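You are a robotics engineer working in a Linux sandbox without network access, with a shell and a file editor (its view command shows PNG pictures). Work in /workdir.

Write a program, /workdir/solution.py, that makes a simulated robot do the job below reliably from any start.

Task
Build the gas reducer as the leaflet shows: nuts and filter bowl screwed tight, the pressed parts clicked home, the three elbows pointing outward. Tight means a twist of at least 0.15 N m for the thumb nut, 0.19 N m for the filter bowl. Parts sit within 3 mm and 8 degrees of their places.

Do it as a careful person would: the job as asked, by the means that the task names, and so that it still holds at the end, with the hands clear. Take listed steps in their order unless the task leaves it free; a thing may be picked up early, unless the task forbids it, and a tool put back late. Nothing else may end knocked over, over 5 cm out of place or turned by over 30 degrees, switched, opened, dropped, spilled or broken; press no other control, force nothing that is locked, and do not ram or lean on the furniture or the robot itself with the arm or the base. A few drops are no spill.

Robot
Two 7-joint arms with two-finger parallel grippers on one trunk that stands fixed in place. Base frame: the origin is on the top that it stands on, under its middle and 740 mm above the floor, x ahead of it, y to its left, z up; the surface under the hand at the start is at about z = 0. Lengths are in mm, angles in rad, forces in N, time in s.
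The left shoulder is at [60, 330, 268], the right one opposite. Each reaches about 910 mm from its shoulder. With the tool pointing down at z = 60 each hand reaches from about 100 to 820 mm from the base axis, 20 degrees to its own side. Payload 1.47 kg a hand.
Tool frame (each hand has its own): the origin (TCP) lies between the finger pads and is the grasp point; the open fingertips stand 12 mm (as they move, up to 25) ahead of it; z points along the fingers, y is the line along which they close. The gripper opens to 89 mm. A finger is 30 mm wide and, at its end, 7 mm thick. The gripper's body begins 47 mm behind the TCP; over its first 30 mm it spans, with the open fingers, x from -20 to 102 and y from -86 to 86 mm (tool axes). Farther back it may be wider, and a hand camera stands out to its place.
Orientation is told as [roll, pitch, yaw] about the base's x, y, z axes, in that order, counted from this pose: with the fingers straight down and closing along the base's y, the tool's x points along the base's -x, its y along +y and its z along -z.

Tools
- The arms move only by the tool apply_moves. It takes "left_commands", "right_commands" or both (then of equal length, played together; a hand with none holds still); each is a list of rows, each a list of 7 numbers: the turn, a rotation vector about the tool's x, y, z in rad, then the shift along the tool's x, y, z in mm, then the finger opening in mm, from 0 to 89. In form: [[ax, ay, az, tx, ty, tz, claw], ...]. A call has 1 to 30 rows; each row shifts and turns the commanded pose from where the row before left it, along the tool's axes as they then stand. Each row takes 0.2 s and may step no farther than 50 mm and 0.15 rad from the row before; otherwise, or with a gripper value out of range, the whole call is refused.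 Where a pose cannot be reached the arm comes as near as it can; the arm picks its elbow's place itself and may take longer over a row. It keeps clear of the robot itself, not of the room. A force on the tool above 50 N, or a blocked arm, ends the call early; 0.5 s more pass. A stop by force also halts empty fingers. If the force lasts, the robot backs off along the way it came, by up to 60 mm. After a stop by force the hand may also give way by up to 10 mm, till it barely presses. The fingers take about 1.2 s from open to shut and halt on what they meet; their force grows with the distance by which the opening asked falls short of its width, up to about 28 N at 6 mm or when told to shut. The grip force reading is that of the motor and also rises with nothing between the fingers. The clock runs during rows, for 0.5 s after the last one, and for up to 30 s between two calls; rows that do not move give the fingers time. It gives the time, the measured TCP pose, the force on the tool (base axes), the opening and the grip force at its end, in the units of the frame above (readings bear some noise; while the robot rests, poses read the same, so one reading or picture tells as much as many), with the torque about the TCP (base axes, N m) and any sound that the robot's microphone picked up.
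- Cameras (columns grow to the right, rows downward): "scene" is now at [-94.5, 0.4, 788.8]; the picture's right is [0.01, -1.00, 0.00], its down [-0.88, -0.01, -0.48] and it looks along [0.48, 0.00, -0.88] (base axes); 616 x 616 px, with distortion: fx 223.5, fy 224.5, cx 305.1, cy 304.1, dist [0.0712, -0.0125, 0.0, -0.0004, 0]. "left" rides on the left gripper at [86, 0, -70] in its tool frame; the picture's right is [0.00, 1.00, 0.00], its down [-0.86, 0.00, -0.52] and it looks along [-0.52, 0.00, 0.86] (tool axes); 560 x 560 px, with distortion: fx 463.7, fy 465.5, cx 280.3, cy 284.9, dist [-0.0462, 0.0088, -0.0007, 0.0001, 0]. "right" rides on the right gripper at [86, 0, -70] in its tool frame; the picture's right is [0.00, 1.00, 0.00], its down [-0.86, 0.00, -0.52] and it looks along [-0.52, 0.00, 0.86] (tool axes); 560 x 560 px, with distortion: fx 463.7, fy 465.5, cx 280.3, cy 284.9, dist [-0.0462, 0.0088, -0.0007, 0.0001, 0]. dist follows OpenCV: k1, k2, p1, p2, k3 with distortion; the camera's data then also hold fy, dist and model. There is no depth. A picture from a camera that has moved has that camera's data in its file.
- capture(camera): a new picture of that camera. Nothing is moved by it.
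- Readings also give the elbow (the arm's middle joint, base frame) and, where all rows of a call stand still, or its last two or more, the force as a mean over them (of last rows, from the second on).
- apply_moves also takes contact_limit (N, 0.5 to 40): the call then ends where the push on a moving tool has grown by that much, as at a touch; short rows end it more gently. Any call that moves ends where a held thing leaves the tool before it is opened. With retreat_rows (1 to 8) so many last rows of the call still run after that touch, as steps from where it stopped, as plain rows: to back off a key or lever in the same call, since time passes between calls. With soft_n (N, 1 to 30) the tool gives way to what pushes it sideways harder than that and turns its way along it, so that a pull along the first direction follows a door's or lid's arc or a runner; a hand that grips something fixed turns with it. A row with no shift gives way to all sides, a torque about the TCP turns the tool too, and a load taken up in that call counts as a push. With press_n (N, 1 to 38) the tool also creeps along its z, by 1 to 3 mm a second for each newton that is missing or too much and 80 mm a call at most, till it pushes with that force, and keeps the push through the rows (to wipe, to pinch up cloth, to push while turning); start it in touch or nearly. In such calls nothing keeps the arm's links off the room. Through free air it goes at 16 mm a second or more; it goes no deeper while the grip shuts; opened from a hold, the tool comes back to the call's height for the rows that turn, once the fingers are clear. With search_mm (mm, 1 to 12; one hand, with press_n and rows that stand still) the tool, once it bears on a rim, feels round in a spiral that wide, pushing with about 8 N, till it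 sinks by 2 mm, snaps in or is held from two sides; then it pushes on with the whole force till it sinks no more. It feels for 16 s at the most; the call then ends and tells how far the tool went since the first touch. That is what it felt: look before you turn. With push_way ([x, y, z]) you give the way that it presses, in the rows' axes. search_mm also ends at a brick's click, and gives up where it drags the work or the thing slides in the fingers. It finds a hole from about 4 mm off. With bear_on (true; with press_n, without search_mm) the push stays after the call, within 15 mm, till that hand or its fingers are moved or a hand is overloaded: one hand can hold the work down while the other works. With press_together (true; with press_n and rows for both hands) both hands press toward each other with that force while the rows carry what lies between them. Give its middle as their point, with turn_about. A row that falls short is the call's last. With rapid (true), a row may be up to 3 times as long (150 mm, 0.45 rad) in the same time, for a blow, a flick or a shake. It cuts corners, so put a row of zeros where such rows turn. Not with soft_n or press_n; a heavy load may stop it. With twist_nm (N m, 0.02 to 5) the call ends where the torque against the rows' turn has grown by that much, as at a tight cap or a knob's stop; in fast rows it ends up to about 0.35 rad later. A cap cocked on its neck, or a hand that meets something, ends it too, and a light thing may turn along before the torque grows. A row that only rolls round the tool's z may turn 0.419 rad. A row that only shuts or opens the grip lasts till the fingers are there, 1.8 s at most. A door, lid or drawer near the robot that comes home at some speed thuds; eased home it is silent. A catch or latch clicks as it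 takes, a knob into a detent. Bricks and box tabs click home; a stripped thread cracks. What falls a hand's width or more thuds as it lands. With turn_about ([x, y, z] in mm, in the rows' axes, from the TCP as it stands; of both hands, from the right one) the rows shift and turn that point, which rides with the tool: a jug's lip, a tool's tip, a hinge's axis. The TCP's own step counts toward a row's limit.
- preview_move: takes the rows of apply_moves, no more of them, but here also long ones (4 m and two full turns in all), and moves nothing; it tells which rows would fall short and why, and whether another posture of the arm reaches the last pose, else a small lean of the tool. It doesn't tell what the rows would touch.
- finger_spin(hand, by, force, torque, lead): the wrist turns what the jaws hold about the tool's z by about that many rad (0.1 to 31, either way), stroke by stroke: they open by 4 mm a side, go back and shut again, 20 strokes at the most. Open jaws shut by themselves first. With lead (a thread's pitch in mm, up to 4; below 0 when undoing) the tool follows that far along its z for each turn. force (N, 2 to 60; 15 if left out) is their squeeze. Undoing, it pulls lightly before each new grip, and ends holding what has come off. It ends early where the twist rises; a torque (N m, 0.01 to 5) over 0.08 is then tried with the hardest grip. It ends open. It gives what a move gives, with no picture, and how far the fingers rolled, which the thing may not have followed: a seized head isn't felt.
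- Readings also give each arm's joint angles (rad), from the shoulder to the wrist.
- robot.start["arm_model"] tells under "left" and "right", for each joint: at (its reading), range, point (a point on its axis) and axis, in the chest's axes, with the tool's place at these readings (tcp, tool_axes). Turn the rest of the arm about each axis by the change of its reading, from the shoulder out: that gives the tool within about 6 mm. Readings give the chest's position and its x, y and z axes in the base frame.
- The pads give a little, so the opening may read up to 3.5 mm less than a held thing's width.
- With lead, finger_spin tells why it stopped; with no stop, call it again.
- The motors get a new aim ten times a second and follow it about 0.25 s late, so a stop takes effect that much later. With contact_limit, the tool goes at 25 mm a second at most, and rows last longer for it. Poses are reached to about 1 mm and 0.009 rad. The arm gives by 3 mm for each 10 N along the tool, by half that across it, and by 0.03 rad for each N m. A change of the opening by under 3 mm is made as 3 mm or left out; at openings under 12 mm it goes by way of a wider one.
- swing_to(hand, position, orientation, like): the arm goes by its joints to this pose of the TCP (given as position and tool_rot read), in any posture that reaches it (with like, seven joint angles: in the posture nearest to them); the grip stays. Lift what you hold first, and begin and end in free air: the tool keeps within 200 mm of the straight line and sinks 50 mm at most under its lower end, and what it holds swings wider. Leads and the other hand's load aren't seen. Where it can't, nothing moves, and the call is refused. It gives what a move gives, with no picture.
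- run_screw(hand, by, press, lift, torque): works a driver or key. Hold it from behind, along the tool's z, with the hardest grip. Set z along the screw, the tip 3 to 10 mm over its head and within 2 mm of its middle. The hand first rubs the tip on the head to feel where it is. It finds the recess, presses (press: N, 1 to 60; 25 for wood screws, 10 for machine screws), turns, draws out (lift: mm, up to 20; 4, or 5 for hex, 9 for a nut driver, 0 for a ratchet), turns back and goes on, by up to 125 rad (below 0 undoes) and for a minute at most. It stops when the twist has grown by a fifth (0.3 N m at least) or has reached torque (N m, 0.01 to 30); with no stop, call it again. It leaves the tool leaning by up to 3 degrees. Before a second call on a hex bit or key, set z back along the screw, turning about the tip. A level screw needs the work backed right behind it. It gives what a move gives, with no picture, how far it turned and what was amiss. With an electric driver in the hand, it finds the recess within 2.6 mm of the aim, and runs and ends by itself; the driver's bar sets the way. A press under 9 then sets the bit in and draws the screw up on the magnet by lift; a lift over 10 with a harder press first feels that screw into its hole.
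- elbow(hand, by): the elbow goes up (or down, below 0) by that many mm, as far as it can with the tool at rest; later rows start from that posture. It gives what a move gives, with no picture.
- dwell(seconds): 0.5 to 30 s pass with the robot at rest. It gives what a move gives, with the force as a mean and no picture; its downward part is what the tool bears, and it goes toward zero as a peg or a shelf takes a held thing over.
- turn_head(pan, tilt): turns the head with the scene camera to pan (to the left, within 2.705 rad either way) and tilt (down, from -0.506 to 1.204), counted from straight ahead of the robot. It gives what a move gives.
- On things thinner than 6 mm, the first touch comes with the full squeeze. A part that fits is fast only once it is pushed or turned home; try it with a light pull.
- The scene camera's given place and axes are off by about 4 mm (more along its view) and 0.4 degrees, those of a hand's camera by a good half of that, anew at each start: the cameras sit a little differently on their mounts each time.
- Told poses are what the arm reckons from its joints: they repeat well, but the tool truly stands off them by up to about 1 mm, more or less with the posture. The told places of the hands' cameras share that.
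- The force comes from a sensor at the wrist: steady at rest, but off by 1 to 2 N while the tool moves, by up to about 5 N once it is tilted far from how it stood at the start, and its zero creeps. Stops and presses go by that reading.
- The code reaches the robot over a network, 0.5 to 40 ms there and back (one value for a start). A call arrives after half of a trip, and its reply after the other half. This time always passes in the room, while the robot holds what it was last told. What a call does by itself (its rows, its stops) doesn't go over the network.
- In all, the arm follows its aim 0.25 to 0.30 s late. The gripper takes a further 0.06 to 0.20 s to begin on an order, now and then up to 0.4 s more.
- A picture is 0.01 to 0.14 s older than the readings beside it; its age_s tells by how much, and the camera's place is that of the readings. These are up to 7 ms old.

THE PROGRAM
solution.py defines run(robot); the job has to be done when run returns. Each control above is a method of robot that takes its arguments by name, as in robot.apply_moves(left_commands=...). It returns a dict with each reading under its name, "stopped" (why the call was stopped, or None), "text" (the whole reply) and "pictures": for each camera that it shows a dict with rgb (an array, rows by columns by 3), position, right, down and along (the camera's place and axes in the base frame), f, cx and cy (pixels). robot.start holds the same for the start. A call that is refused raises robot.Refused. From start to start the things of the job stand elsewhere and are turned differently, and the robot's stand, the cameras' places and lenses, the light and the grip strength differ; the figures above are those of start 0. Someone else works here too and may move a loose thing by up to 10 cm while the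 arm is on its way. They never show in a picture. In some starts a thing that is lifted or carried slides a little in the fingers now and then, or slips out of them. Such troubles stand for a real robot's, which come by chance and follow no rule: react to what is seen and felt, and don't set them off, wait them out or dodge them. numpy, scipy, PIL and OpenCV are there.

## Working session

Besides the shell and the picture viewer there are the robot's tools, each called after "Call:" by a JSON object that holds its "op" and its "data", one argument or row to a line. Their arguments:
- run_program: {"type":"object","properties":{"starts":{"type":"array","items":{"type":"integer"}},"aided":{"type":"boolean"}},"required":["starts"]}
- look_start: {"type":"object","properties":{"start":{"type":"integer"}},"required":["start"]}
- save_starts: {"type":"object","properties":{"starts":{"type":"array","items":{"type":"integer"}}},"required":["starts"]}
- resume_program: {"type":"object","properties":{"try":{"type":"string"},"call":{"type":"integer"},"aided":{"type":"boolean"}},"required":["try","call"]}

Start 0 reads:
time: 0.0
left_position: [370.3, 128.6, 333.3]
left_tool_rot: [0.0, 0.0, 0.0]
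left_wrist_force: [0.0, 0.0, 0.0]
left_moment: [0.0, 0.0, 0.0]
left_grip_width: 88.7
left_grip_force: 0.1
left_joint angles: [1.066, -0.407, -0.394, 2.103, -0.154, 1.419, -2.417]
left_elbow: [43.0, 402.0, 555.8]
right_position: [362.5, -147.8, 314.3]
right_tool_rot: [0.002, 0.002, -0.002]
right_wrist_force: [0.0, 0.0, 0.0]
right_moment: [0.0, 0.0, 0.0]
right_grip_width: 88.7
right_grip_force: 0.1
right_joint angles: [1.087, -0.482, -0.433, 2.203, -0.197, 1.384, -2.405]
right_elbow: [35.9, -423.0, 550.2]
chest position: [0.1, -0.1, 267.9]
chest axes: [[1.0, -0.0002, 0.0], [0.0002, 1.0, 0.0], [0.0, 0.0, 1.0]]
head pan, tilt: [0.007, 1.073]
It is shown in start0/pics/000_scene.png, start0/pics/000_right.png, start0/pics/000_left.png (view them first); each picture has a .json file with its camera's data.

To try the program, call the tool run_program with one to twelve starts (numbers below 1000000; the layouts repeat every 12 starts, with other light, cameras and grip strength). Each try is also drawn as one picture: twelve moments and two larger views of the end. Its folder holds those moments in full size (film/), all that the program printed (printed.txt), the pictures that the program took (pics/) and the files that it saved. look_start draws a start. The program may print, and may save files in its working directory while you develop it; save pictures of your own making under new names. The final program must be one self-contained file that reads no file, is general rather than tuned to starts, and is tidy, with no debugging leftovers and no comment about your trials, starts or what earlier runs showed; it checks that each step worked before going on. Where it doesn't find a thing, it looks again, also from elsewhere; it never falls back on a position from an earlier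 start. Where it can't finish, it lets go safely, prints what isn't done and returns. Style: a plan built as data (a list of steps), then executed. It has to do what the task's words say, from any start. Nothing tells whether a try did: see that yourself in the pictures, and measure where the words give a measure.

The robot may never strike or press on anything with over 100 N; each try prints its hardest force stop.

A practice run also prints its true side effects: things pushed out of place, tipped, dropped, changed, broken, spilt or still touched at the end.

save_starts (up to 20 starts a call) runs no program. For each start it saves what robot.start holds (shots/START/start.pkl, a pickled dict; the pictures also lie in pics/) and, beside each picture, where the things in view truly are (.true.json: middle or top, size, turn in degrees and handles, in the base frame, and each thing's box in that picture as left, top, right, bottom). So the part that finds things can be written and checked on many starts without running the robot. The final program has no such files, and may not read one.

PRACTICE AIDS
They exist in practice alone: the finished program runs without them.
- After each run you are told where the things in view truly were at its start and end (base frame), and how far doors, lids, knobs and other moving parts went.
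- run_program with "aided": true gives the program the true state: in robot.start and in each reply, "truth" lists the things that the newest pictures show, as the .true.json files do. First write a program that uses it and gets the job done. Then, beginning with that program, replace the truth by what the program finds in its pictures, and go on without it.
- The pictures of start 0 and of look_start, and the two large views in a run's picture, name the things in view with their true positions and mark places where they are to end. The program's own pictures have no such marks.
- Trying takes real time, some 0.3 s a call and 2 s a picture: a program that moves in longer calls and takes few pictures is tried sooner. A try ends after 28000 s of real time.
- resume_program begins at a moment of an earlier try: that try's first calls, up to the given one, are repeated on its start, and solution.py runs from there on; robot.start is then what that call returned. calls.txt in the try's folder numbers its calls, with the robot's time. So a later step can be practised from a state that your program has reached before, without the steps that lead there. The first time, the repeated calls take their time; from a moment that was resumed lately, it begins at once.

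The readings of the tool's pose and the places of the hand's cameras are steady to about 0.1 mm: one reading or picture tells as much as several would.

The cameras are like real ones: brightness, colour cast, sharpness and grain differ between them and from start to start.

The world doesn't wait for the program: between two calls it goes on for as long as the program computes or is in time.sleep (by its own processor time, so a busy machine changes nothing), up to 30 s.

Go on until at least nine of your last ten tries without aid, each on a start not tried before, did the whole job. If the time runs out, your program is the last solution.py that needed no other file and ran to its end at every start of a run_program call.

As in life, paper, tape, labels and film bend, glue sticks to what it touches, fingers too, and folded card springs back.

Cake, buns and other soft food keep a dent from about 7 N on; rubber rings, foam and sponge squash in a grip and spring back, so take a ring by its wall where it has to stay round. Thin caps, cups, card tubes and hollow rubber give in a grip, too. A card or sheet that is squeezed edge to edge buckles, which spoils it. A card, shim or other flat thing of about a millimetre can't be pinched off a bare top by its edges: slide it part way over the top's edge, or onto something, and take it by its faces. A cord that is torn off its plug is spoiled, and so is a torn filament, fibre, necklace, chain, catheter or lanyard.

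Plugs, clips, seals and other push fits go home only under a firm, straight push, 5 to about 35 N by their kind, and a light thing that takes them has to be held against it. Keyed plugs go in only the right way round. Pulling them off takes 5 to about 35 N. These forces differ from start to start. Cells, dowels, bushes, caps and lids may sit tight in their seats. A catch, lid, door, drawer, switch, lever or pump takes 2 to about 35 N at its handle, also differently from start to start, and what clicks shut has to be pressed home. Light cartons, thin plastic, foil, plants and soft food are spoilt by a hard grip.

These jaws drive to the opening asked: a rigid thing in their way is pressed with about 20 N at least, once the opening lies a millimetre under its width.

```bash
cd /workdir && ls -laR . | head -50 && cat start0/pics/*.json | head -150; nproc; free -g; python3 -c "import cv2, scipy, numpy; print(cv2.__version__, scipy.__version__, numpy.__version__)"
```

```text
.:
total 16
drwxr-xr-x  4 agent agent 4096 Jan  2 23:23 .
drwxr-xr-x 22 root  root  4096 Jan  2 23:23 ..
drwxr-xr-x  2 agent agent 4096 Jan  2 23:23 pics
drwxr-xr-x  3 agent agent 4096 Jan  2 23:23 start0

./pics:
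total 8
drwxr-xr-x 2 agent agent 4096 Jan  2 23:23 .
drwxr-xr-x 4 agent agent 4096 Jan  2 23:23 ..

./start0:
total 12
drwxr-xr-x 3 agent agent 4096 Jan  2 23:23 .
drwxr-xr-x 4 agent agent 4096 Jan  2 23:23 ..
drwxr-xr-x 2 agent agent 4096 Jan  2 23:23 pics

./start0/pics:
total 1452
drwxr-xr-x 2 agent agent   4096 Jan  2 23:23 .
drwxr-xr-x 3 agent agent   4096 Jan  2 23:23 ..
-rw-r--r-- 1 agent agent    272 Jan  1  1970 000_left.json
-rw-r--r-- 1 agent agent 391266 Jan  1  1970 000_left.png
-rw-r--r-- 1 agent agent    271 Jan  1  1970 000_right.json
-rw-r--r-- 1 agent agent 459459 Jan  1  1970 000_right.png
-rw-r--r-- 1 agent agent    265 Jan  1  1970 000_scene.json
-rw-r--r-- 1 agent agent 608219 Jan  1  1970 000_scene.png
{"position": [283.7, 128.7, 403.0], "right": [0.0001, 1.0, -0.0004], "down": [0.8562, 0.0001, 0.5165], "along": [0.5165, -0.0004, -0.8562], "f": 463.7, "cx": 280.3, "cy": 284.9, "fy": 465.5, "dist": [-0.0462, 0.0088, -0.0007, 0.0001, 0], "model": "radial", "age_s": 0.121}{"position": [277.9, -147.3, 385.0], "right": [0.002, 1.0, 0.0017], "down": [0.8567, -0.0026, 0.5157], "along": [0.5157, 0.0005, -0.8567], "f": 463.7, "cx": 280.3, "cy": 284.9, "fy": 465.5, "dist": [-0.0462, 0.0088, -0.0007, 0.0001, 0], "model": "radial", "age_s": 0.112}{"position": [-94.5, 0.4, 788.8], "right": [0.006, -1.0, 0.0], "down": [-0.8785, -0.0052, -0.4777], "along": [0.4777, 0.0029, -0.8785], "f": 223.5, "cx": 305.1, "cy": 304.1, "fy": 224.5, "dist": [0.0712, -0.0125, 0.0, -0.0004, 0], "model": "radial", "age_s": 0.125}2
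               total        used        free      shared  buff/cache   available
Mem:               3           0           3           0           0           3
Swap:              0           0           0
4.12.0 1.16.1 2.3.5
```

View /workdir/start0/pics/000_scene.png

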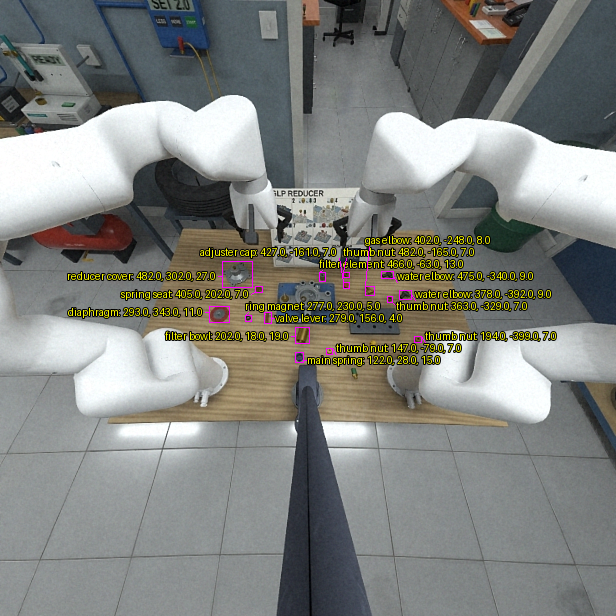

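View /workdir/start0/pics/000_right.png

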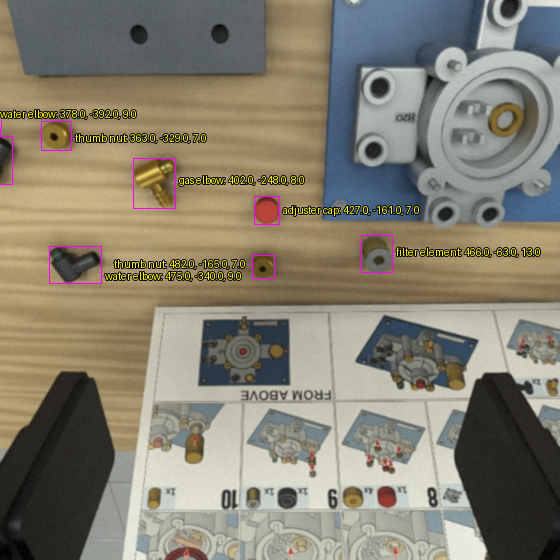

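View /workdir/start0/pics/000_left.png

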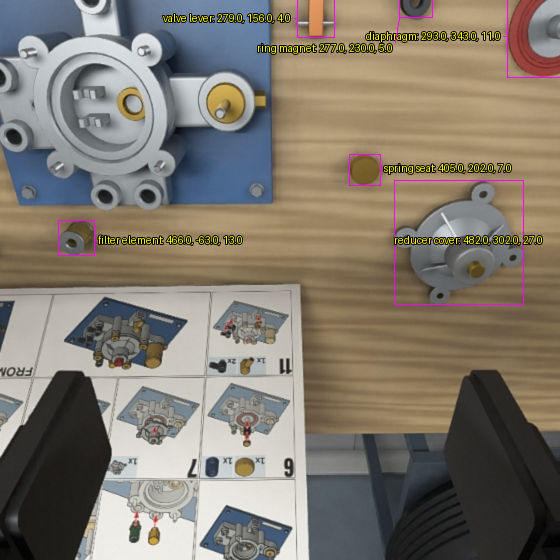

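Call:
{"op": "save_starts", "data": {
  "starts": [0,1,2,3,4,5,6,7,8,9,10,11]
}}

```text
shots/0: start.pkl, pics/000_scene.true.json, pics/000_right.true.json, pics/000_left.true.json
shots/1: start.pkl, pics/000_scene.true.json, pics/000_right.true.json, pics/000_left.true.json
shots/2: start.pkl, pics/000_scene.true.json, pics/000_right.true.json, pics/000_left.true.json
shots/3: start.pkl, pics/000_scene.true.json, pics/000_right.true.json, pics/000_left.true.json
shots/4: start.pkl, pics/000_scene.true.json, pics/000_right.true.json, pics/000_left.true.json
shots/5: start.pkl, pics/000_scene.true.json, pics/000_right.true.json, pics/000_left.true.json
shots/6: start.pkl, pics/000_scene.true.json, pics/000_right.true.json, pics/000_left.true.json
shots/7: start.pkl, pics/000_scene.true.json, pics/000_right.true.json, pics/000_left.true.json
shots/8: start.pkl, pics/000_scene.true.json, pics/000_right.true.json, pics/000_left.true.json
shots/9: start.pkl, pics/000_scene.true.json, pics/000_right.true.json, pics/000_left.true.json
shots/10: start.pkl, pics/000_scene.true.json, pics/000_right.true.json, pics/000_left.true.json
shots/11: start.pkl, pics/000_scene.true.json, pics/000_right.true.json, pics/000_left.true.json
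```

```bash
cd /workdir && ls shots/0/pics; cat shots/0/pics/000_scene.true.json; echo; python3 -c "
import pickle
d=pickle.load(open('shots/0/start.pkl','rb'))
for k,v in d.items():
    if k!='pictures': print(k, v)
for k,v in d['pictures'].items():
    print(k,{a:(b if a!='rgb' else b.shape) for a,b in v.items()})
"
```

```text
000_left.json
000_left.png
000_left.true.json
000_right.json
000_right.png
000_right.true.json
000_scene.json
000_scene.png
000_scene.true.json
{"time_s": 0.0, "things": [{"name": "valve lever", "centre": [279.0, 156.0, 4.0], "size": [44.0, 28.0, 8.0], "yaw": 0.0, "tilt": 0, "foot_top_z": [0.0, 8.0], "box": [264, 312, 271, 323]}, {"name": "diaphragm", "centre": [293.0, 343.0, 11.0], "size": [72.0, 72.0, 22.0], "yaw": -23.0, "tilt": 0, "foot_top_z": [0.0, 22.0], "box": [209, 306, 229, 322]}, {"name": "main spring", "centre": [122.0, 28.0, 15.0], "size": [25.0, 24.0, 30.0], "yaw": 141.0, "tilt": 0, "foot_top_z": [0.0, 30.0], "box": [295, 352, 303, 362]}, {"name": "spring seat", "centre": [405.0, 202.0, 7.0], "size": [25.0, 25.0, 14.0], "yaw": 21.0, "tilt": 0, "foot_top_z": [0.0, 14.0], "box": [255, 286, 262, 292]}, {"name": "reducer cover", "centre": [482.0, 302.0, 27.0], "size": [99.0, 99.0, 53.0], "yaw": 124.0, "tilt": 0, "foot_top_z": [0.0, 53.0], "box": [222, 261, 252, 287]}, {"name": "filter element", "centre": [466.0, -63.0, 13.0], "size": [24.0, 24.0, 26.0], "yaw": -42.0, "tilt": 0, "foot_top_z": [0.0, 26.0], "box": [319, 272, 325, 281]}, {"name": "ring magnet", "centre": [277.0, 230.0, 5.0], "size": [21.0, 21.0, 10.0], "yaw": -80.0, "tilt": 0, "foot_top_z": [0.0, 10.0], "box": [245, 315, 251, 321]}, {"name": "thumb nut", "centre": [482.0, -165.0, 7.0], "size": [20.0, 20.0, 13.0], "yaw": -111.0, "tilt": 0, "foot_top_z": [0.0, 13.0], "box":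 [343, 272, 349, 277]}, {"name": "thumb nut", "centre": [194.0, -399.0, 7.0], "size": [20.0, 20.0, 13.0], "yaw": 75.0, "tilt": 0, "foot_top_z": [0.0, 13.0], "box": [414, 336, 421, 342]}, {"name": "thumb nut", "centre": [147.0, -79.0, 7.0], "size": [20.0, 20.0, 13.0], "yaw": -150.0, "tilt": 0, "foot_top_z": [0.0, 13.0], "box": [326, 348, 332, 354]}, {"name": "thumb nut", "centre": [363.0, -329.0, 7.0], "size": [20.0, 20.0, 13.0], "yaw": 129.0, "tilt": 0, "foot_top_z": [0.0, 13.0], "box": [387, 296, 392, 302]}, {"name": "adjuster cap", "centre": [427.0, -161.0, 7.0], "size": [21.0, 21.0, 13.0], "yaw": -120.0, "tilt": 0, "foot_top_z": [0.0, 13.0], "box": [343, 282, 349, 288]}, {"name": "filter bowl", "centre": [202.0, 18.0, 19.0], "size": [38.0, 38.0, 50.0], "yaw": 166.0, "tilt": 90, "foot_top_z": [0.0, 38.0], "box": [295, 327, 309, 343]}, {"name": "water elbow", "centre": [475.0, -340.0, 9.0], "size": [40.0, 19.0, 33.0], "yaw": 113.0, "tilt": 90, "foot_top_z": [-2.0, 20.0], "box": [381, 271, 393, 278]}, {"name": "water elbow", "centre": [378.0, -392.0, 9.0], "size": [40.0, 19.0, 33.0], "yaw": 137.0, "tilt": 90, "foot_top_z": [-2.0, 20.0], "box": [399, 290, 411, 299]}, {"name": "gas elbow", "centre": [402.0, -248.0, 8.0], "size": [19.0, 40.0, 33.0], "yaw": 23.0, "tilt": 90, "foot_top_z": [-4.0, 20.0], "box": [365, 286, 374, 295]}]}
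stopped None
text time: 0.0
left_position: [370.3, 128.6, 333.3]
left_tool_rot: [0.0, 0.0, 0.0]
left_wrist_force: [0.0, 0.0, 0.0]
left_moment: [0.0, 0.0, 0.0]
left_grip_width: 88.7
left_grip_force: 0.1
left_joint angles: [1.066, -0.407, -0.394, 2.103, -0.154, 1.419, -2.417]
left_elbow: [43.0, 402.0, 555.8]
right_position: [362.5, -147.8, 314.3]
right_tool_rot: [0.002, 0.002, -0.002]
right_wrist_force: [0.0, 0.0, 0.0]
right_moment: [0.0, 0.0, 0.0]
right_grip_width: 88.7
right_grip_force: 0.1
right_joint angles: [1.087, -0.482, -0.433, 2.203, -0.197, 1.384, -2.405]
right_elbow: [35.9, -423.0, 550.2]
chest position: [0.1, -0.1, 267.9]
chest axes: [[1.0, -0.0002, 0.0], [0.0002, 1.0, 0.0], [0.0, 0.0, 1.0]]
head pan, tilt: [0.007, 1.073]
time 0.0
left_position [370.3, 128.6, 333.3]
left_tool_rot [0.0, 0.0, 0.0]
left_wrist_force [0.0, 0.0, 0.0]
left_moment [0.0, 0.0, 0.0]
left_grip_width 88.7
left_grip_force 0.1
left_joint angles [1.066, -0.407, -0.394, 2.103, -0.154, 1.419, -2.417]
left_elbow [43.0, 402.0, 555.8]
right_position [362.5, -147.8, 314.3]
right_tool_rot [0.002, 0.002, -0.002]
right_wrist_force [0.0, 0.0, 0.0]
right_moment [0.0, 0.0, 0.0]
right_grip_width 88.7
right_grip_force 0.1
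right_joint angles [1.087, -0.482, -0.433, 2.203, -0.197, 1.384, -2.405]
right_elbow [35.9, -423.0, 550.2]
chest position [0.1, -0.1, 267.9]
chest axes [[1.0, -0.0002, 0.0], [0.0002, 1.0, 0.0], [0.0, 0.0, 1.0]]
head pan, tilt [0.007, 1.073]
arm_model {'left': {'at': [1.06675, -0.40596, -0.39479, 2.1026, -0.15429, 1.41825, -2.41711], 'range': [[-3.05433, 3.05433], [-2.02458, 2.05949], [-3.05433, 3.05433], [-0.05236, 3.15905], [-3.05433, 3.05433], [-1.65806, 3.10669], [-3.05433, 3.05433]], 'point': [[60.0, 330.0, 0.0], [60.0, 330.0, 0.0], [4.1, 431.3, 269.2], [43.3, 402.1, 288.4], [313.4, 178.9, 312.1], [313.4, 178.9, 312.1], [370.3, 128.5, 215.1]], 'axis': [[0.0, 0.0, -1.0], [0.8756, 0.483, 0.0], [0.1907, -0.3458, -0.9187], [0.6375, 0.7553, -0.1519], [-0.7401, 0.6552, 0.1516], [0.6629, 0.7487, 0.0], [-0.0002, 0.0002, 1.0]], 'slides': [False, False, False, False, False, False, False], 'tcp': [370.3, 128.5, 65.3], 'tool_axes': [[-1.0, 0.0002, -0.0002], [0.0002, 1.0, -0.0002], [0.0002, -0.0002, -1.0]]}, 'right': {'at': [1.08717, -0.48154, -0.43371, 2.2033, -0.19722, 1.38405, -2.40454], 'range': [[-3.05433, 3.05433], [-2.02458, 2.05949], [-3.05433, 3.05433], [-0.05236, 3.15905], [-3.05433, 3.05433], [-1.65806, 3.10669], [-3.05433, 3.05433]], 'point': [[60.0, -330.0, 0.0], [60.0, -330.0, 0.0], [-3.1, -450.1, 259.7], [36.1, -423.0, 281.8], [306.4, -199.2, 293.1], [306.4, -199.2, 293.1], [362.7, -148.1, 196.1]], 'axis': [[0.0, 0.0, 1.0], [-0.8853, 0.465, 0.0], [-0.2154, -0.4101, 0.8863], [-0.6302, 0.7516, 0.1946], [0.729, 0.6591, -0.185], [-0.6704, 0.742, 0.0022], [-0.001, 0.002, -1.0]], 'slides': [False, False, False, False, False, False, False], 'tcp': [362.6, -147.8, 46.3], 'tool_axes': [[-1.0, 0.0023, 0.001], [0.0023, 1.0, 0.002], [-0.001, 0.002, -1.0]]}}
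scene {'position': array([-9.450e+01,  4.000e-01,  7.888e+02]), 'right': array([ 0.006, -1.   ,  0.   ]), 'down': array([-0.8785, -0.0052, -0.4777]), 'along': array([ 0.4777,  0.0029, -0.8785]), 'f': 223.5, 'cx': 305.1, 'cy': 304.1, 'fy': 224.5, 'dist': array([ 0.0712, -0.0125,  0.    , -0.0004,  0.    ]), 'model': 'radial', 'age_s': 0.125, 'rgb': (616, 616, 3)}
right {'position': array([ 277.9, -147.3,  385. ]), 'right': array([0.002 , 1.    , 0.0017]), 'down': array([ 0.8567, -0.0026,  0.5157]), 'along': array([ 5.157e-01,  5.000e-04, -8.567e-01]), 'f': 463.7, 'cx': 280.3, 'cy': 284.9, 'fy': 465.5, 'dist': array([-0.0462,  0.0088, -0.0007,  0.0001,  0.    ]), 'model': 'radial', 'age_s': 0.112, 'rgb': (560, 560, 3)}
left {'position': array([283.7, 128.7, 403. ]), 'right': array([ 1.e-04,  1.e+00, -4.e-04]), 'down': array([8.562e-01, 1.000e-04, 5.165e-01]), 'along': array([ 5.165e-01, -4.000e-04, -8.562e-01]), 'f': 463.7, 'cx': 280.3, 'cy': 284.9, 'fy': 465.5, 'dist': array([-0.0462,  0.0088, -0.0007,  0.0001,  0.    ]), 'model': 'radial', 'age_s': 0.121, 'rgb': (560, 560, 3)}
```

```bash
cd /workdir && python3 -c "
import json
from PIL import Image
W=Image.new('RGB',(3*640,4*400))
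for s in range(12):
    im=Image.open(f'shots/{s}/pics/000_scene.png').crop((150,180,470,380)).resize((640,400),Image.LANCZOS)
    W.paste(im,((s%3)*640,(s//3)*400))
W.save('/tmp/a.png')
import collections
D=collections.defaultdict(list)
for s in range(12):
    seen=set()
    for c in ['scene','left','right']:
        for t in json.load(open(f'shots/{s}/pics/000_{c}.true.json'))['things']:
            k=(t['name'],tuple(t['centre']))
            if k in seen: continue
            seen.add(k)
            D[t['name']].append((s,[int(a) for a in t['centre']],int(t['yaw']),t['tilt']))
            ex=set(t)-{'name','centre','size','yaw','tilt','foot_top_z','box'}
            if ex: print(ex)
for k,v in D.items(): print(k,' '.join(str(x).replace(' ','') for x in v))
"; pip list 2>/dev/null; which gcc g++ cc
```

```text
valve lever (0,[279,156,4],0,0) (1,[242,648,4],41,0) (2,[233,196,4],89,0) (3,[175,300,4],175,0) (4,[262,381,4],83,0) (5,[145,152,4],97,0) (6,[97,220,4],-69,0) (7,[355,282,4],11,0) (9,[387,261,4],-89,0) (10,[236,369,4],-12,0) (11,[263,364,4],-142,0)
diaphragm (0,[293,343,11],-23,0) (1,[392,482,11],158,0) (2,[113,215,11],148,0) (3,[220,470,11],126,0) (4,[254,494,11],110,0) (5,[225,335,11],-92,0) (6,[142,127,11],129,0) (7,[293,415,11],30,0) (10,[137,-4,11],91,0) (11,[133,195,11],-33,0)
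main spring (0,[122,28,15],141,0) (1,[348,571,15],10,0) (2,[262,451,15],-22,0) (3,[466,154,15],151,0) (4,[195,83,15],133,0) (5,[227,487,15],-41,0) (6,[386,-187,15],12,0) (7,[424,549,15],50,0) (9,[147,108,15],16,0) (10,[467,-47,15],76,0) (11,[395,504,15],-141,0)
spring seat (0,[405,202,7],21,0) (1,[472,268,7],-164,0) (2,[402,219,7],108,0) (3,[337,313,7],-76,0) (4,[164,558,7],165,0) (6,[33,189,7],-140,0) (7,[427,310,7],3,0) (8,[358,420,7],88,0) (9,[191,257,7],176,0) (10,[397,267,7],27,0) (11,[489,172,7],-6,0)
reducer cover (0,[482,302,27],124,0) (1,[257,421,27],-173,0) (2,[286,334,27],-92,0) (3,[358,522,27],-62,0) (4,[341,652,27],143,0) (5,[356,420,27],167,0) (6,[328,413,27],-25,0) (7,[545,422,27],-178,0) (8,[418,520,27],-80,0) (9,[450,483,27],87,0) (10,[149,137,27],-139,0) (11,[374,364,27],-93,0)
filter element (0,[466,-63,13],-42,0) (1,[467,200,13],-158,0) (2,[210,132,13],-57,0) (3,[368,387,13],39,0) (5,[413,290,13],-147,0) (6,[357,218,13],23,0) (7,[200,89,13],81,0) (8,[463,291,13],-76,0) (9,[269,301,13],-74,0) (10,[369,130,13],31,0) (11,[239,25,13],7,0)
ring magnet (0,[277,230,5],-80,0) (1,[469,312,5],-173,0) (2,[197,32,5],129,0) (3,[435,313,5],-144,0) (4,[437,438,5],-14,0) (5,[294,280,5],-150,0) (6,[522,264,5],-71,0) (7,[152,301,5],-90,0) (8,[399,367,5],-12,0) (9,[211,157,5],125,0) (10,[349,244,5],-78,0)
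thumb nut (0,[482,-165,7],-111,0) (0,[194,-399,7],75,0) (0,[147,-79,7],-150,0) (0,[363,-329,7],129,0) (1,[463,42,7],-22,0) (1,[478,-144,7],-14,0) (1,[368,-21,7],-154,0) (2,[127,45,7],8,0) (2,[188,-105,7],-28,0) (2,[469,-87,7],152,0) (2,[106,-61,7],163,0) (3,[363,-229,7],-166,0) (3,[368,-79,7],166,0) (3,[347,-312,7],166,0) (3,[372,-130,7],-100,0) (4,[373,-151,7],161,0) (4,[191,-210,7],102,0) (4,[370,32,7],-48,0) (4,[457,120,7],31,0) (5,[513,-201,7],16,0) (5,[185,72,7],-101,0) (5,[435,-71,7],-61,0) (5,[357,-295,7],59,0) (6,[428,-229,7],-84,0) (6,[521,-306,7],123,0) (6,[418,-286,7],-175,0) (6,[134,-1,7],-20,0) (7,[401,-268,7],-23,0) (7,[481,32,7],161,0) (7,[387,-109,7],-127,0) (7,[372,-372,7],-156,0) (8,[63,164,7],-51,0) (8,[361,-123,7],-69,0) (8,[375,-78,7],-91,0) (8,[360,11,7],91,0) (9,[475,98,7],177,0) (9,[511,-314,7],-95,0) (9,[360,-109,7],-96,0) (9,[28,-134,7],58,0) (10,[197,-120,7],34,0) (10,[442,-248,7],167,0) (10,[420,-313,7],-122,0) (10,[146,-194,7],-107,0) (11,[417,-344,7],42,0) (11,[453,117,7],104,0) (11,[106,-123,7],74,0) (11,[169,-84,7],-8,0)
adjuster cap (0,[427,-161,7],-120,0) (1,[347,-214,7],-1,0) (2,[460,181,7],158,0) (3,[477,51,7],84,0) (4,[442,-44,7],-32,0) (5,[145,-164,7],-155,0) (6,[519,-362,7],-65,0) (7,[260,-280,7],-161,0) (8,[408,-155,7],20,0) (9,[149,6,7],122,0) (10,[234,-465,7],46,0) (11,[155,55,7],-20,0)
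filter bowl (0,[202,18,19],166,90) (1,[446,382,19],83,90) (2,[520,277,19],161,90) (3,[472,421,19],179,90) (4,[370,413,19],-35,90) (5,[475,425,19],-13,90) (6,[475,117,19],113,90) (7,[218,234,19],52,90) (8,[556,485,19],-88,90) (9,[471,-2,19],146,90) (10,[533,179,19],126,90) (11,[333,271,19],14,90)
water elbow (0,[475,-340,9],113,90) (0,[378,-392,9],137,90) (1,[153,38,9],75,90) (1,[359,-173,9],-71,90) (2,[486,-331,9],-69,90) (2,[437,-148,9],-151,90) (3,[147,-139,9],-121,90) (3,[439,-77,9],-119,90) (4,[180,-27,9],83,90) (4,[229,168,9],-84,90) (5,[136,-42,9],-56,90) (5,[439,-185,9],108,90) (6,[385,-364,9],23,90) (6,[351,-292,9],-139,90) (7,[426,-165,9],50,90) (7,[521,-208,9],51,90) (8,[141,-77,9],87,90) (8,[182,198,9],174,90) (9,[453,-87,9],10,90) (9,[327,-24,12],80,90) (10,[206,-400,9],-173,90) (10,[356,-537,9],-90,90) (11,[200,-364,9],-130,90) (11,[401,-154,9],120,90)
gas elbow (0,[402,-248,8],23,90) (1,[174,-197,8],-6,90) (4,[165,216,8],9,90) (5,[367,-199,8],159,90) (8,[482,-228,8],-92,90) (9,[193,-317,8],25,90) (11,[81,-53,8],64,90)
valve pin (1,[366,371,7],-64,0) (2,[371,149,7],-117,0) (3,[387,286,7],-27,0) (4,[431,526,7],172,0) (5,[381,525,7],-158,0) (7,[376,339,7],37,0) (8,[480,212,7],0,0) (9,[344,345,7],179,0) (10,[294,261,7],-162,0) (11,[499,345,7],5,0)
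temperature sensor (6,[125,-89,8],155,91) (8,[125,154,8],11,91)
inlet bung (8,[216,124,9],121,90)which: no gcc in (/usr/local/sbin:/usr/local/bin:/usr/sbin:/usr/bin:/sbin:/bin)
which: no g++ in (/usr/local/sbin:/usr/local/bin:/usr/sbin:/usr/bin:/sbin:/bin)
which: no cc in (/usr/local/sbin:/usr/local/bin:/usr/sbin:/usr/bin:/sbin:/bin)
```

View /tmp/a.png

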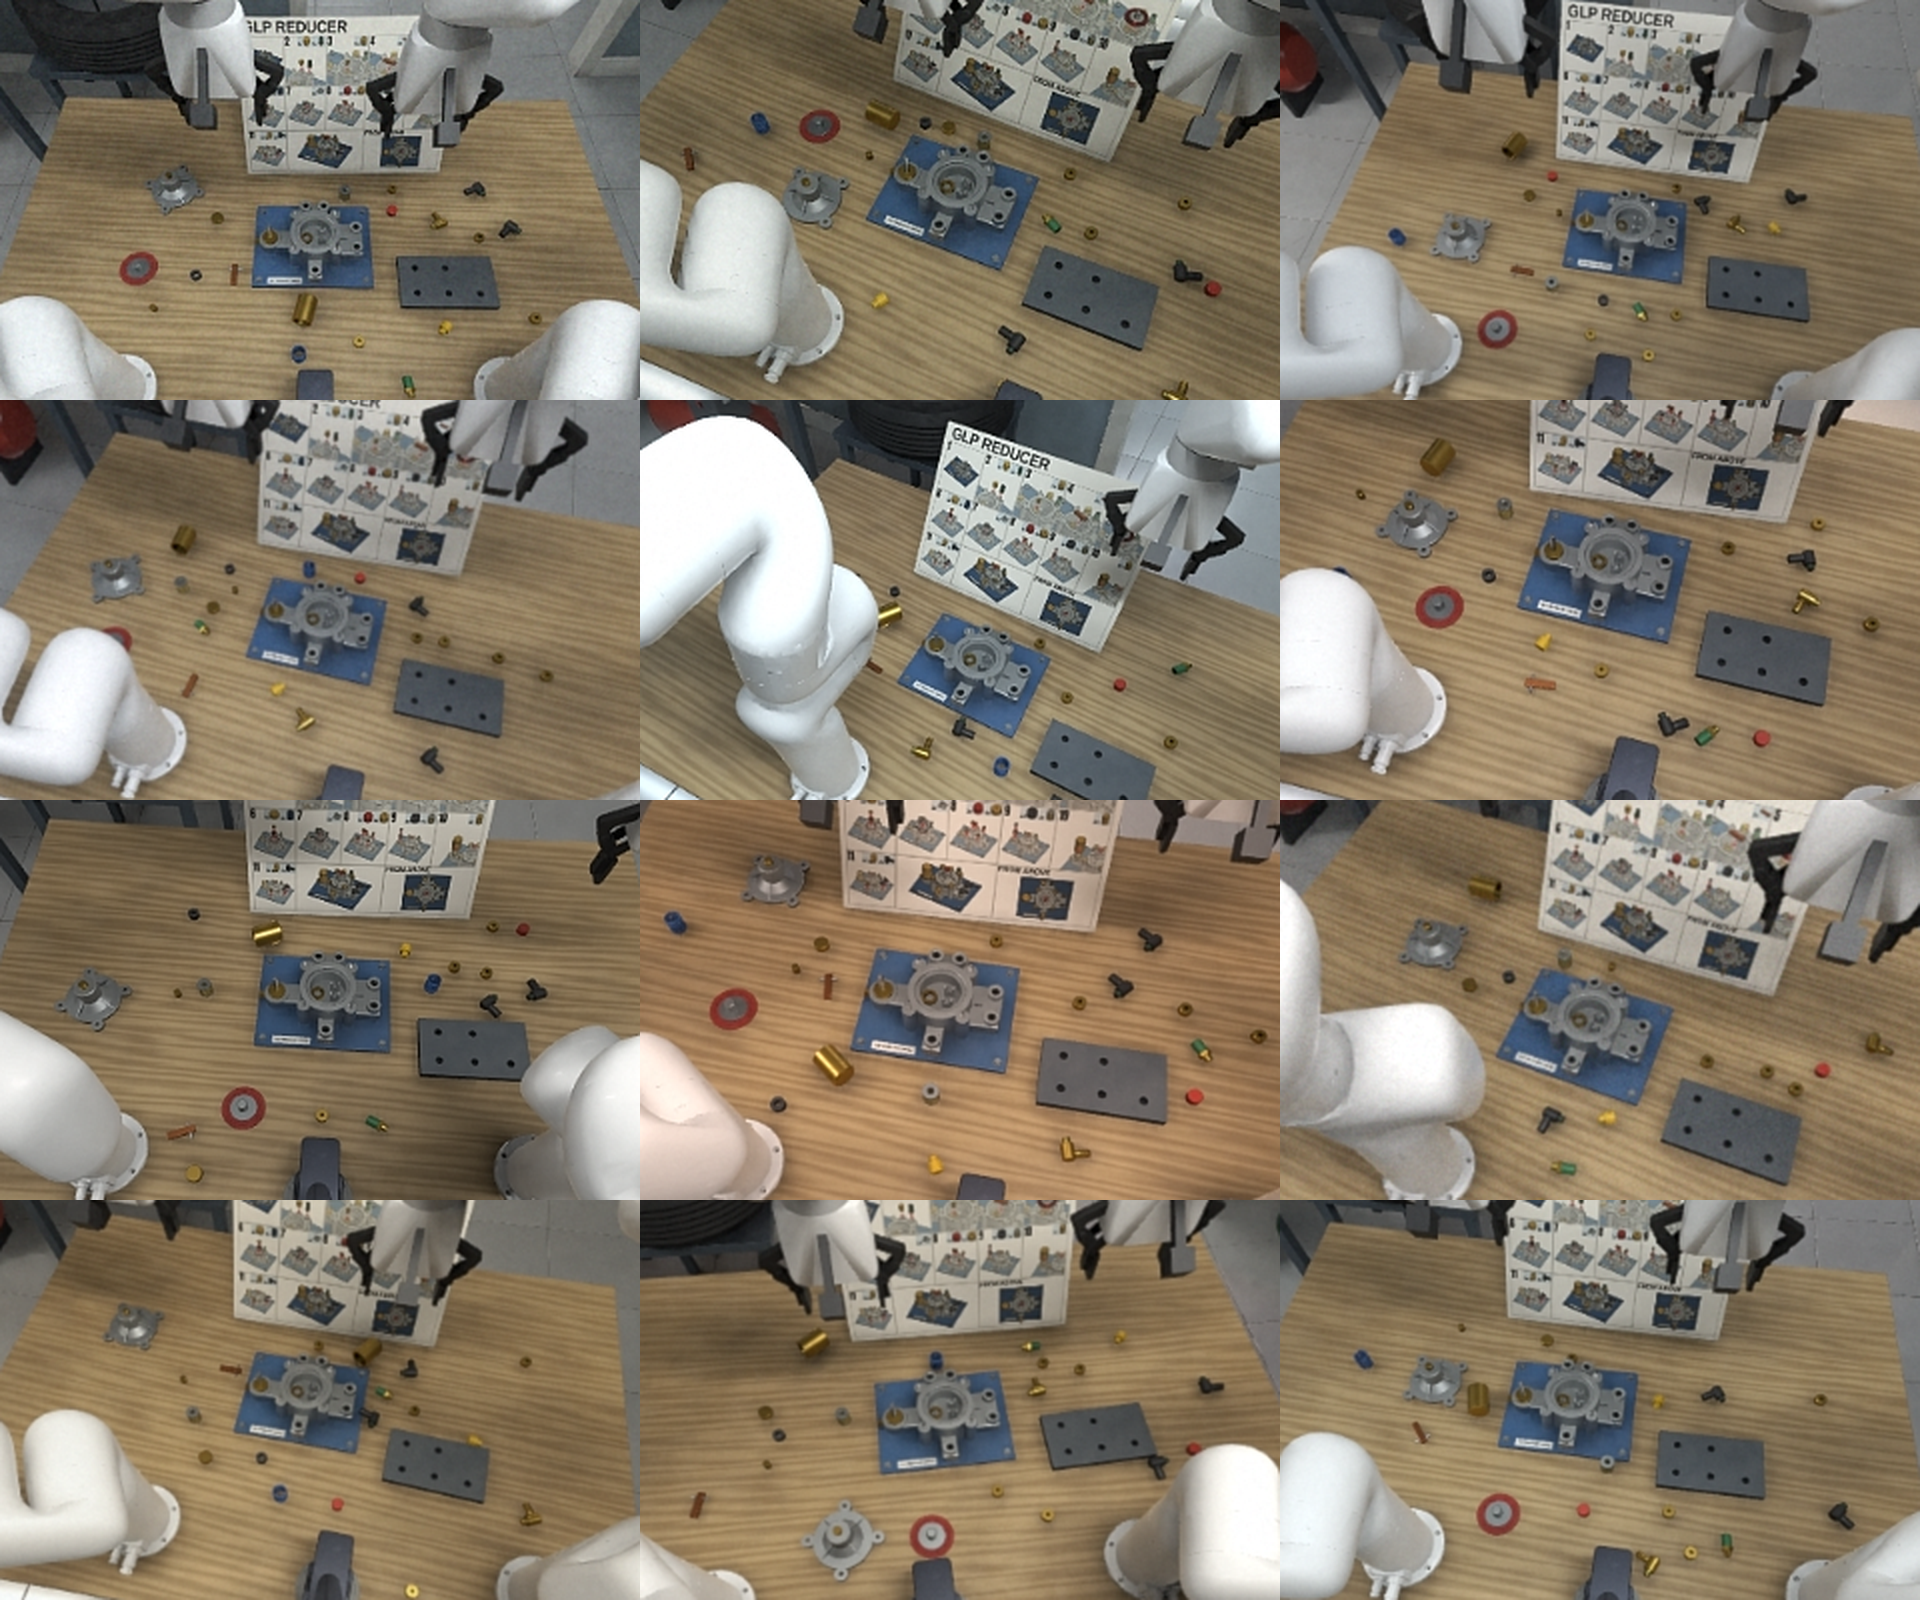

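```bash
cd /workdir && python3 --version && python3 -c "
import pkgutil
print(sorted(m.name for m in pkgutil.iter_modules() if 'site-packages' in str(getattr(m.module_finder,'path','')) or 'dist-packages' in str(getattr(m.module_finder,'path',''))))"
mkdir -p dev && cat > dev/base0.py <<'EOF'
import numpy as np, cv2, pickle, time
from scipy.spatial.transform import Rotation as Rot
R0 = np.diag([-1.0, 1.0, -1.0])
def rpy2R(r): return Rot.from_euler('xyz', r).as_matrix() @ R0
def R2rpy(R): return Rot.from_matrix(R @ R0.T).as_euler('xyz')
def Rz(a): return Rot.from_rotvec([0,0,a]).as_matrix()
def Ry(a): return Rot.from_rotvec([0,a,0]).as_matrix()
def Rx(a): return Rot.from_rotvec([a,0,0]).as_matrix()
CAMP=np.array([86,0,-70.]); CAMA=np.array([-0.5165,0,0.8563])
class Bot:
    def __init__(s, robot):
        s.r=robot; s.last=dict(robot.start); s.claw={h:min(89,robot.start[h+'_grip_width']) for h in ('left','right')}; s.n=0
    def pose(s,h): return np.array(s.last[h+'_position']), rpy2R(s.last[h+'_tool_rot'])
    def upd(s,res): s.last.update(res); return res
    def rows(s,h,p,R,claw=None,step=45,astep=0.14):
        p0,R0_=s.pose(h)
        if claw is not None: s.claw[h]=claw
        rv=Rot.from_matrix(R0_.T@R).as_rotvec()
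        n=int(max(1,np.ceil(np.linalg.norm(p-p0)/step),np.ceil(np.linalg.norm(rv)/astep)))
        out=[];Rc=R0_
        for i in range(n):
            d=Rc.T@(p-p0)/n
            out.append([*(rv/n),*d,s.claw[h]])
            Rc=Rc@Rot.from_rotvec(rv/n).as_matrix()
        return [[float(x) for x in r] for r in out]
    def go(s,h,p,R=None,claw=None,step=45,**kw):
        p=np.array(p,float)
        if R is None: R=s.pose(h)[1]
        rows=s.rows(h,p,R,claw,step)
        for i in range(0,len(rows),30):
            res=s.upd(s.r.apply_moves(**{h+'_commands':rows[i:i+30]},**kw))
            if res['stopped']: print('STOP',res['stopped']); break
        q,Q=s.pose(h)
        e=np.linalg.norm(q-p); a=np.linalg.norm(Rot.from_matrix(Q.T@R).as_rotvec())
        if e>1.5 or a>0.02: print('miss',h,p,q,round(a,3))
        return res
    def grip(s,h,w):
        s.claw[h]=w
        return s.upd(s.r.apply_moves(**{h+'_commands':[[0,0,0,0,0,0,w]]*2}))
    def snap(s,cam,name):
        res=s.r.capture(camera=cam)
        pic=res['pictures'][cam]
        d=dict(pic); d['truth']=res.get('truth'); d['state']={k:v for k,v in s.last.items() if k not in('pictures','text','truth')}
        pickle.dump(d,open(name+'.pkl','wb'))
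        return d
    def look(s,h,target,dist,R,name):
        p=np.array(target)-R@(CAMA*dist+CAMP)
        s.go(h,p,R); return s.snap(h,name)
EOF
python3 - <<'EOF'
import pickle, numpy as np, cv2
d=pickle.load(open('/workdir/shots/0/start.pkl','rb'))
def ray(p,u,v):
    K=np.array([[p['f'],0,p['cx']],[0,p['fy'],p['cy']],[0,0,1]])
    x,y=cv2.undistortPoints(np.array([[[u,v]]],float),K,p['dist'])[0,0]
    r=p['along']+x*p['right']+y*p['down']; return p['position'],r/np.linalg.norm(r)
def onz(p,u,v,z=0):
    o,r=ray(p,u,v); return o+r*(z-o[2])/r[2]
def tri(*rs):
    A=0;b=0
    for o,r in rs:
        M=np.eye(3)-np.outer(r,r);A=A+M;b=b+M@o
    return np.linalg.solve(A,b)
P=d['pictures']
print(onz(P['left'],299,285),onz(P['right'],156,307))
print(tri(ray(P['left'],299,285),ray(P['scene'],274,266)))
print(tri(ray(P['left'],47,377),ray(P['right'],331,401)))
print(tri(ray(P['left'],108,482),ray(P['right'],450,510)))
print(tri(ray(P['left'],17,483),ray(P['right'],339,510)))
print(onz(P['scene'],307,402),onz(P['scene'],297,392),onz(P['scene'],322,392))
EOF
```

```text
Python 3.13.15
['OpenGL', 'PIL', 'absl', 'etils', 'fsspec', 'glfw', 'importlib_resources', 'mujoco', 'numpy', 'scipy', 'typing_extensions', 'zipp']
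[526.92454549 147.49669961   0.        ] [ 535.02112944 -271.52674146    0.        ]
[546.15944312 147.70429674 -29.92734754]
[592.95264331 -99.63573246  68.21309989]
[616.15624112 -12.98253105 166.32695018]
[632.23996415 -99.0476564  156.00801761]
[-22.12028376  -5.2794013    0.        ] [ 7.18006994 27.6103925   0.        ] [  7.72571771 -54.47514626   0.        ]
```

```bash
cd /workdir && cat dev/base0.py > solution.py && cat >> solution.py <<'EOF'
def run(robot):
    b=Bot(robot)
    print(robot.start.get('truth'))
    R=Ry(-0.5)@R0
    b.go('right',[300,-420,330])
    for row,s in enumerate((225,140,60)):
        for c,y in enumerate((100,20,-60)):
            b.look('left',[530+s*0.5,y,s*0.866],165,R,f'leaf_{row}_{c}')
    b.go('left',[350,100,300],R0)
    b.go('left',[300,420,330],R0)
    for row,s in enumerate((225,140,60)):
        for c,y in ((3,-145),(4,-225)):
            b.look('right',[535+s*0.5,y,s*0.866],165,R,f'leaf_{row}_{c}')
    b.go('right',[350,-100,300],R0)
    print(b.last['text'])
    Rd=Ry(0.543)@R0
    b.look('right',[335,0,30],300,Rd,'body_top')
    b.look('right',[335,0,40],190,Rd,'body_top2')
    b.look('right',[335,0,40],190,R0,'body_a')
    b.look('right',[335,0,40],190,Rz(1.2)@R,'body_b')
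    b.look('right',[335,0,40],190,R,'body_c')
    b.look('right',[260,-260,10],190,Rd,'block')
    print(b.last['text'])
    print(b.last.keys())
EOF
```

```text
(no output)
```

Call:
{"op": "run_program", "data": {
  "starts": [0],
  "aided": true
}}

```text
start 0: the program ran to its end; ended at 45 s after 46 calls; force stops 0; side effects: none; picture: runs/002_start0/film.png
truly, at the start (base frame, mm): valve lever middle [279.0, 156.0, 4.0], turned 0.0 degrees; diaphragm middle [293.0, 343.0, 11.0], turned -23.0 degrees; main spring middle [122.0, 28.0, 15.0], turned 141.0 degrees; spring seat middle [405.0, 202.0, 7.0], turned 21.0 degrees; reducer cover middle [482.0, 302.0, 27.0], turned 124.0 degrees; filter element middle [466.0, -63.0, 13.0], turned -42.0 degrees; ring magnet middle [277.0, 230.0, 5.0], turned -80.0 degrees; thumb nut middle [482.0, -165.0, 7.0], turned -111.0 degrees; thumb nut middle [194.0, -399.0, 7.0], turned 75.0 degrees; thumb nut middle [147.0, -79.0, 7.0], turned -150.0 degrees; thumb nut middle [363.0, -329.0, 7.0], turned 129.0 degrees; adjuster cap middle [427.0, -161.0, 7.0], turned -120.0 degrees; filter bowl middle [202.0, 18.0, 19.0], turned 166.0 degrees; water elbow middle [475.0, -340.0, 9.0], turned 113.0 degrees; water elbow middle [378.0, -392.0, 9.0], turned 137.0 degrees; gas elbow middle [402.0, -248.0, 8.0], turned 23.0 degrees
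truly, at the end (base frame, mm): valve lever middle [279.0, 156.0, 4.0], turned 0.0 degrees; diaphragm middle [293.0, 343.0, 11.0], turned -23.0 degrees; main spring middle [122.0, 28.0, 15.0], turned 141.0 degrees; spring seat middle [405.0, 202.0, 7.0], turned 21.0 degrees; reducer cover middle [482.0, 302.0, 27.0], turned 124.0 degrees; filter element middle [466.0, -63.0, 13.0], turned -42.0 degrees; ring magnet middle [277.0, 230.0, 5.0], turned -80.0 degrees; thumb nut middle [482.0, -165.0, 7.0], turned -111.0 degrees; thumb nut middle [194.0, -399.0, 7.0], turned 75.0 degrees; thumb nut middle [147.0, -79.0, 7.0], turned -150.0 degrees; thumb nut middle [363.0, -329.0, 7.0], turned 129.0 degrees; adjuster cap middle [427.0, -161.0, 7.0], turned -120.0 degrees; filter bowl middle [202.0, 18.0, 19.0], turned 166.0 degrees; water elbow middle [378.0, -392.0, 9.0], turned 137.0 degrees; gas elbow middle [402.0, -248.0, 8.0], turned 23.0 degrees; temperature sensor middle [70.0, -160.0, 8.0], turned 100.0 degrees
3 115.6] 0.006
miss left [526.50431351 -60.         114.8951754 ] [526.1 -58.2 114.3] 0.003
miss left [350. 100. 300.] [350.2  98.5 300.6] 0.005
miss right [ 614.00431351 -145.          257.7851754 ] [ 612.7 -146.5  257.2] 0.004
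time: 31.9
left_position: [299.4, 420.3, 329.4]
left_tool_rot: [-0.004, 0.002, 0.0]
left_wrist_force: [-0.3, -0.1, 0.1]
left_moment: [0.01, -0.04, 0.0]
left_grip_width: 88.7
left_grip_force: 0.0
left_joint angles: [0.829, -1.114, -0.621, 2.332, -0.562, 1.796, -2.758]
left_elbow: [-82.1, 530.9, 436.3]
right_position: [350.2, -100.2, 298.7]
right_tool_rot: [-0.004, -0.007, -0.001]
right_wrist_force: [0.8, -0.3, -0.1]
right_moment: [0.04, 0.12, 0.0]
right_grip_width: 88.7
right_grip_force: 0.0
right_joint angles: [1.518, -0.504, -0.681, 2.196, -0.325, 1.361, -2.169]
right_elbow: [87.8, -437.0, 544.0]
right joints allow a turn about the tool's z of: [5.585, -1.745]
chest position: [0.1, -0.1, 267.9]
chest axes: [[1.0, 0.0, 0.0], [0.0, 1.0, 0.0], [0.0, 0.0, 1.0]]
head pan, tilt: [0.007, 1.073]
miss right [372.53493531   0.         225.6351278 ] [372.4  -0.  227.5] 0.006
miss right [ 297.50763934 -260.           95.6339245 ] [ 298.3 -260.6   97.1] 0.005
time: 44.8
left_position: [299.4, 420.3, 329.4]
left_tool_rot: [-0.004, 0.0, 0.0]
left_wrist_force: [-0.3, -0.3, 0.3]
left_moment: [0.04, -0.04, 0.0]
left_grip_width: 88.7
left_grip_force: 0.1
left_joint angles: [0.829, -1.114, -0.621, 2.334, -0.562, 1.796, -2.758]
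left_elbow: [-82.1, 530.9, 436.3]
right_position: [298.3, -260.6, 97.1]
right_tool_rot: [0.005, 0.543, 0.004]
right_wrist_force: [0.2, 0.1, 0.2]
right_moment: [-0.02, 0.02, 0.01]
right_grip_width: 88.7
right_grip_force: 0.0
right_joint angles: [1.644, -0.562, -1.44, 2.519, -0.374, 1.29, -2.552]
right_elbow: [123.1, -476.1, 520.0]
right joints allow a turn about the tool's z of: [5.934, -1.222]
chest position: [0.1, -0.1, 267.9]
chest axes: [[1.0, 0.0, 0.0], [0.0, 1.0, 0.0], [0.0, 0.0, 1.0]]
head pan, tilt: [0.007, 1.073]
dict_keys(['stopped', 'text', 'time', 'left_position', 'left_tool_rot', 'left_wrist_force', 'left_moment', 'left_grip_width', 'left_grip_force', 'left_joint angles', 'left_elbow', 'right_position', 'right_tool_rot', 'right_wrist_force', 'right_moment', 'right_grip_width', 'right_grip_force', 'right_joint angles', 'right_elbow', 'chest position', 'chest axes', 'head pan, tilt', 'truth', 'pictures', 'arm_model', "right joints allow a turn about the tool's z of", "left joints allow a turn about the tool's z of"])
```

```bash
cd /workdir; ls runs/002_start0 runs/002_start0/pics | head -120; head -c 1500 runs/002_start0/calls.txt; cat > dev/mont.py <<'EOF'
import sys,pickle,numpy as np,cv2,argparse,os
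ap=argparse.ArgumentParser(); ap.add_argument('files',nargs='+'); ap.add_argument('-c',type=int,default=3); ap.add_argument('-s',type=float,default=1); ap.add_argument('-o',default='/tmp/a.png'); ap.add_argument('-r',action='store_true'); ap.add_argument('--crop',type=int,nargs=4)
a=ap.parse_args(); ims=[]
for f in a.files:
    im=pickle.load(open(f,'rb'))['rgb'][...,::-1] if f.endswith('pkl') else cv2.imread(f)
    if a.crop: im=im[a.crop[1]:a.crop[3],a.crop[0]:a.crop[2]]
    if a.r: im=im[::-1,::-1]
    im=cv2.resize(np.ascontiguousarray(im),None,fx=a.s,fy=a.s,interpolation=cv2.INTER_CUBIC if a.s>=1 else cv2.INTER_AREA)
    cv2.putText(im,os.path.basename(f)[:-4],(3,14),0,0.45,(0,0,0),3);cv2.putText(im,os.path.basename(f)[:-4],(3,14),0,0.45,(0,255,255),1)
    ims.append(im)
h=max(i.shape[0] for i in ims);w=max(i.shape[1] for i in ims);c=min(a.c,len(ims));r=-(-len(ims)//c)
W=np.zeros((h*r,w*c,3),np.uint8)
for k,i in enumerate(ims): W[k//c*h:k//c*h+i.shape[0],k%c*w:k%c*w+i.shape[1]]=i
cv2.imwrite(a.o,W)
EOF
cd runs/002_start0; python3 ../../dev/mont.py -r -c 3 $(find . -name 'leaf_0_*.pkl'|sort) -o /tmp/a.png;  python3 ../../dev/mont.py -r -c 3 $(find . -name 'leaf_1_*.pkl'|sort) $(find . -name 'leaf_2_[024].pkl'|sort) -o /tmp/b.png; python3 ../../dev/mont.py -r -c 3 $(find . -name 'b*.pkl'|sort) -o /tmp/c.png
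```

```text
runs/002_start0:
block.pkl
body_a.pkl
body_b.pkl
body_c.pkl
body_top.pkl
body_top2.pkl
calls.txt
film
film.png
leaf_0_0.pkl
leaf_0_1.pkl
leaf_0_2.pkl
leaf_0_3.pkl
leaf_0_4.pkl
leaf_1_0.pkl
leaf_1_1.pkl
leaf_1_2.pkl
leaf_1_3.pkl
leaf_1_4.pkl
leaf_2_0.pkl
leaf_2_1.pkl
leaf_2_2.pkl
leaf_2_3.pkl
leaf_2_4.pkl
pics
printed.txt
solution.py

runs/002_start0/pics:
000_left.json
000_left.png
000_right.json
000_right.png
000_scene.json
000_scene.png
003_left.json
003_left.png
006_left.json
006_left.png
008_left.json
008_left.png
010_left.json
010_left.png
012_left.json
012_left.png
014_left.json
014_left.png
017_left.json
017_left.png
019_left.json
019_left.png
021_left.json
021_left.png
027_right.json
027_right.png
029_right.json
029_right.png
031_right.json
031_right.png
033_right.json
033_right.png
036_right.json
036_right.png
038_right.json
038_right.png
042_right.json
042_right.png
044_right.json
044_right.png
046_right.json
046_right.png
049_right.json
049_right.png
051_right.json
051_right.png
053_right.json
053_right.png
1 2.8 s apply_moves
2 4.6 s apply_moves
3 4.6 s capture
4 5.7 s apply_moves
5 5.7 s capture
6 6.7 s apply_moves
7 6.7 s capture
8 8.3 s apply_moves
9 8.3 s capture
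10 9.3 s apply_moves
11 9.3 s capture
12 10.2 s apply_moves
13 10.3 s capture
14 12.4 s apply_moves
15 12.5 s capture
16 13.6 s apply_moves
17 13.6 s capture
18 15.5 s apply_moves
19 15.5 s capture
20 18.2 s apply_moves
21 20.4 s apply_moves
22 23.8 s apply_moves
23 23.8 s capture
24 25.6 s apply_moves
25 25.6 s capture
26 26.7 s apply_moves
27 26.8 s capture
28 27.7 s apply_moves
29 27.7 s capture
30 28.9 s apply_moves
31 28.9 s capture
32 29.9 s apply_moves
33 29.9 s capture
34 31.9 s apply_moves
35 34.0 s apply_moves
36 34.1 s capture
37 36.0 s apply_moves
38 36.0 s capture
39 37.6 s apply_moves
40 37.6 s capture
41 40.2 s apply_moves
42 40.2 s capture
43 42.6 s apply_moves
44 42.6 s capture
45 44.8 s apply_moves
46 44.8 s capture
```

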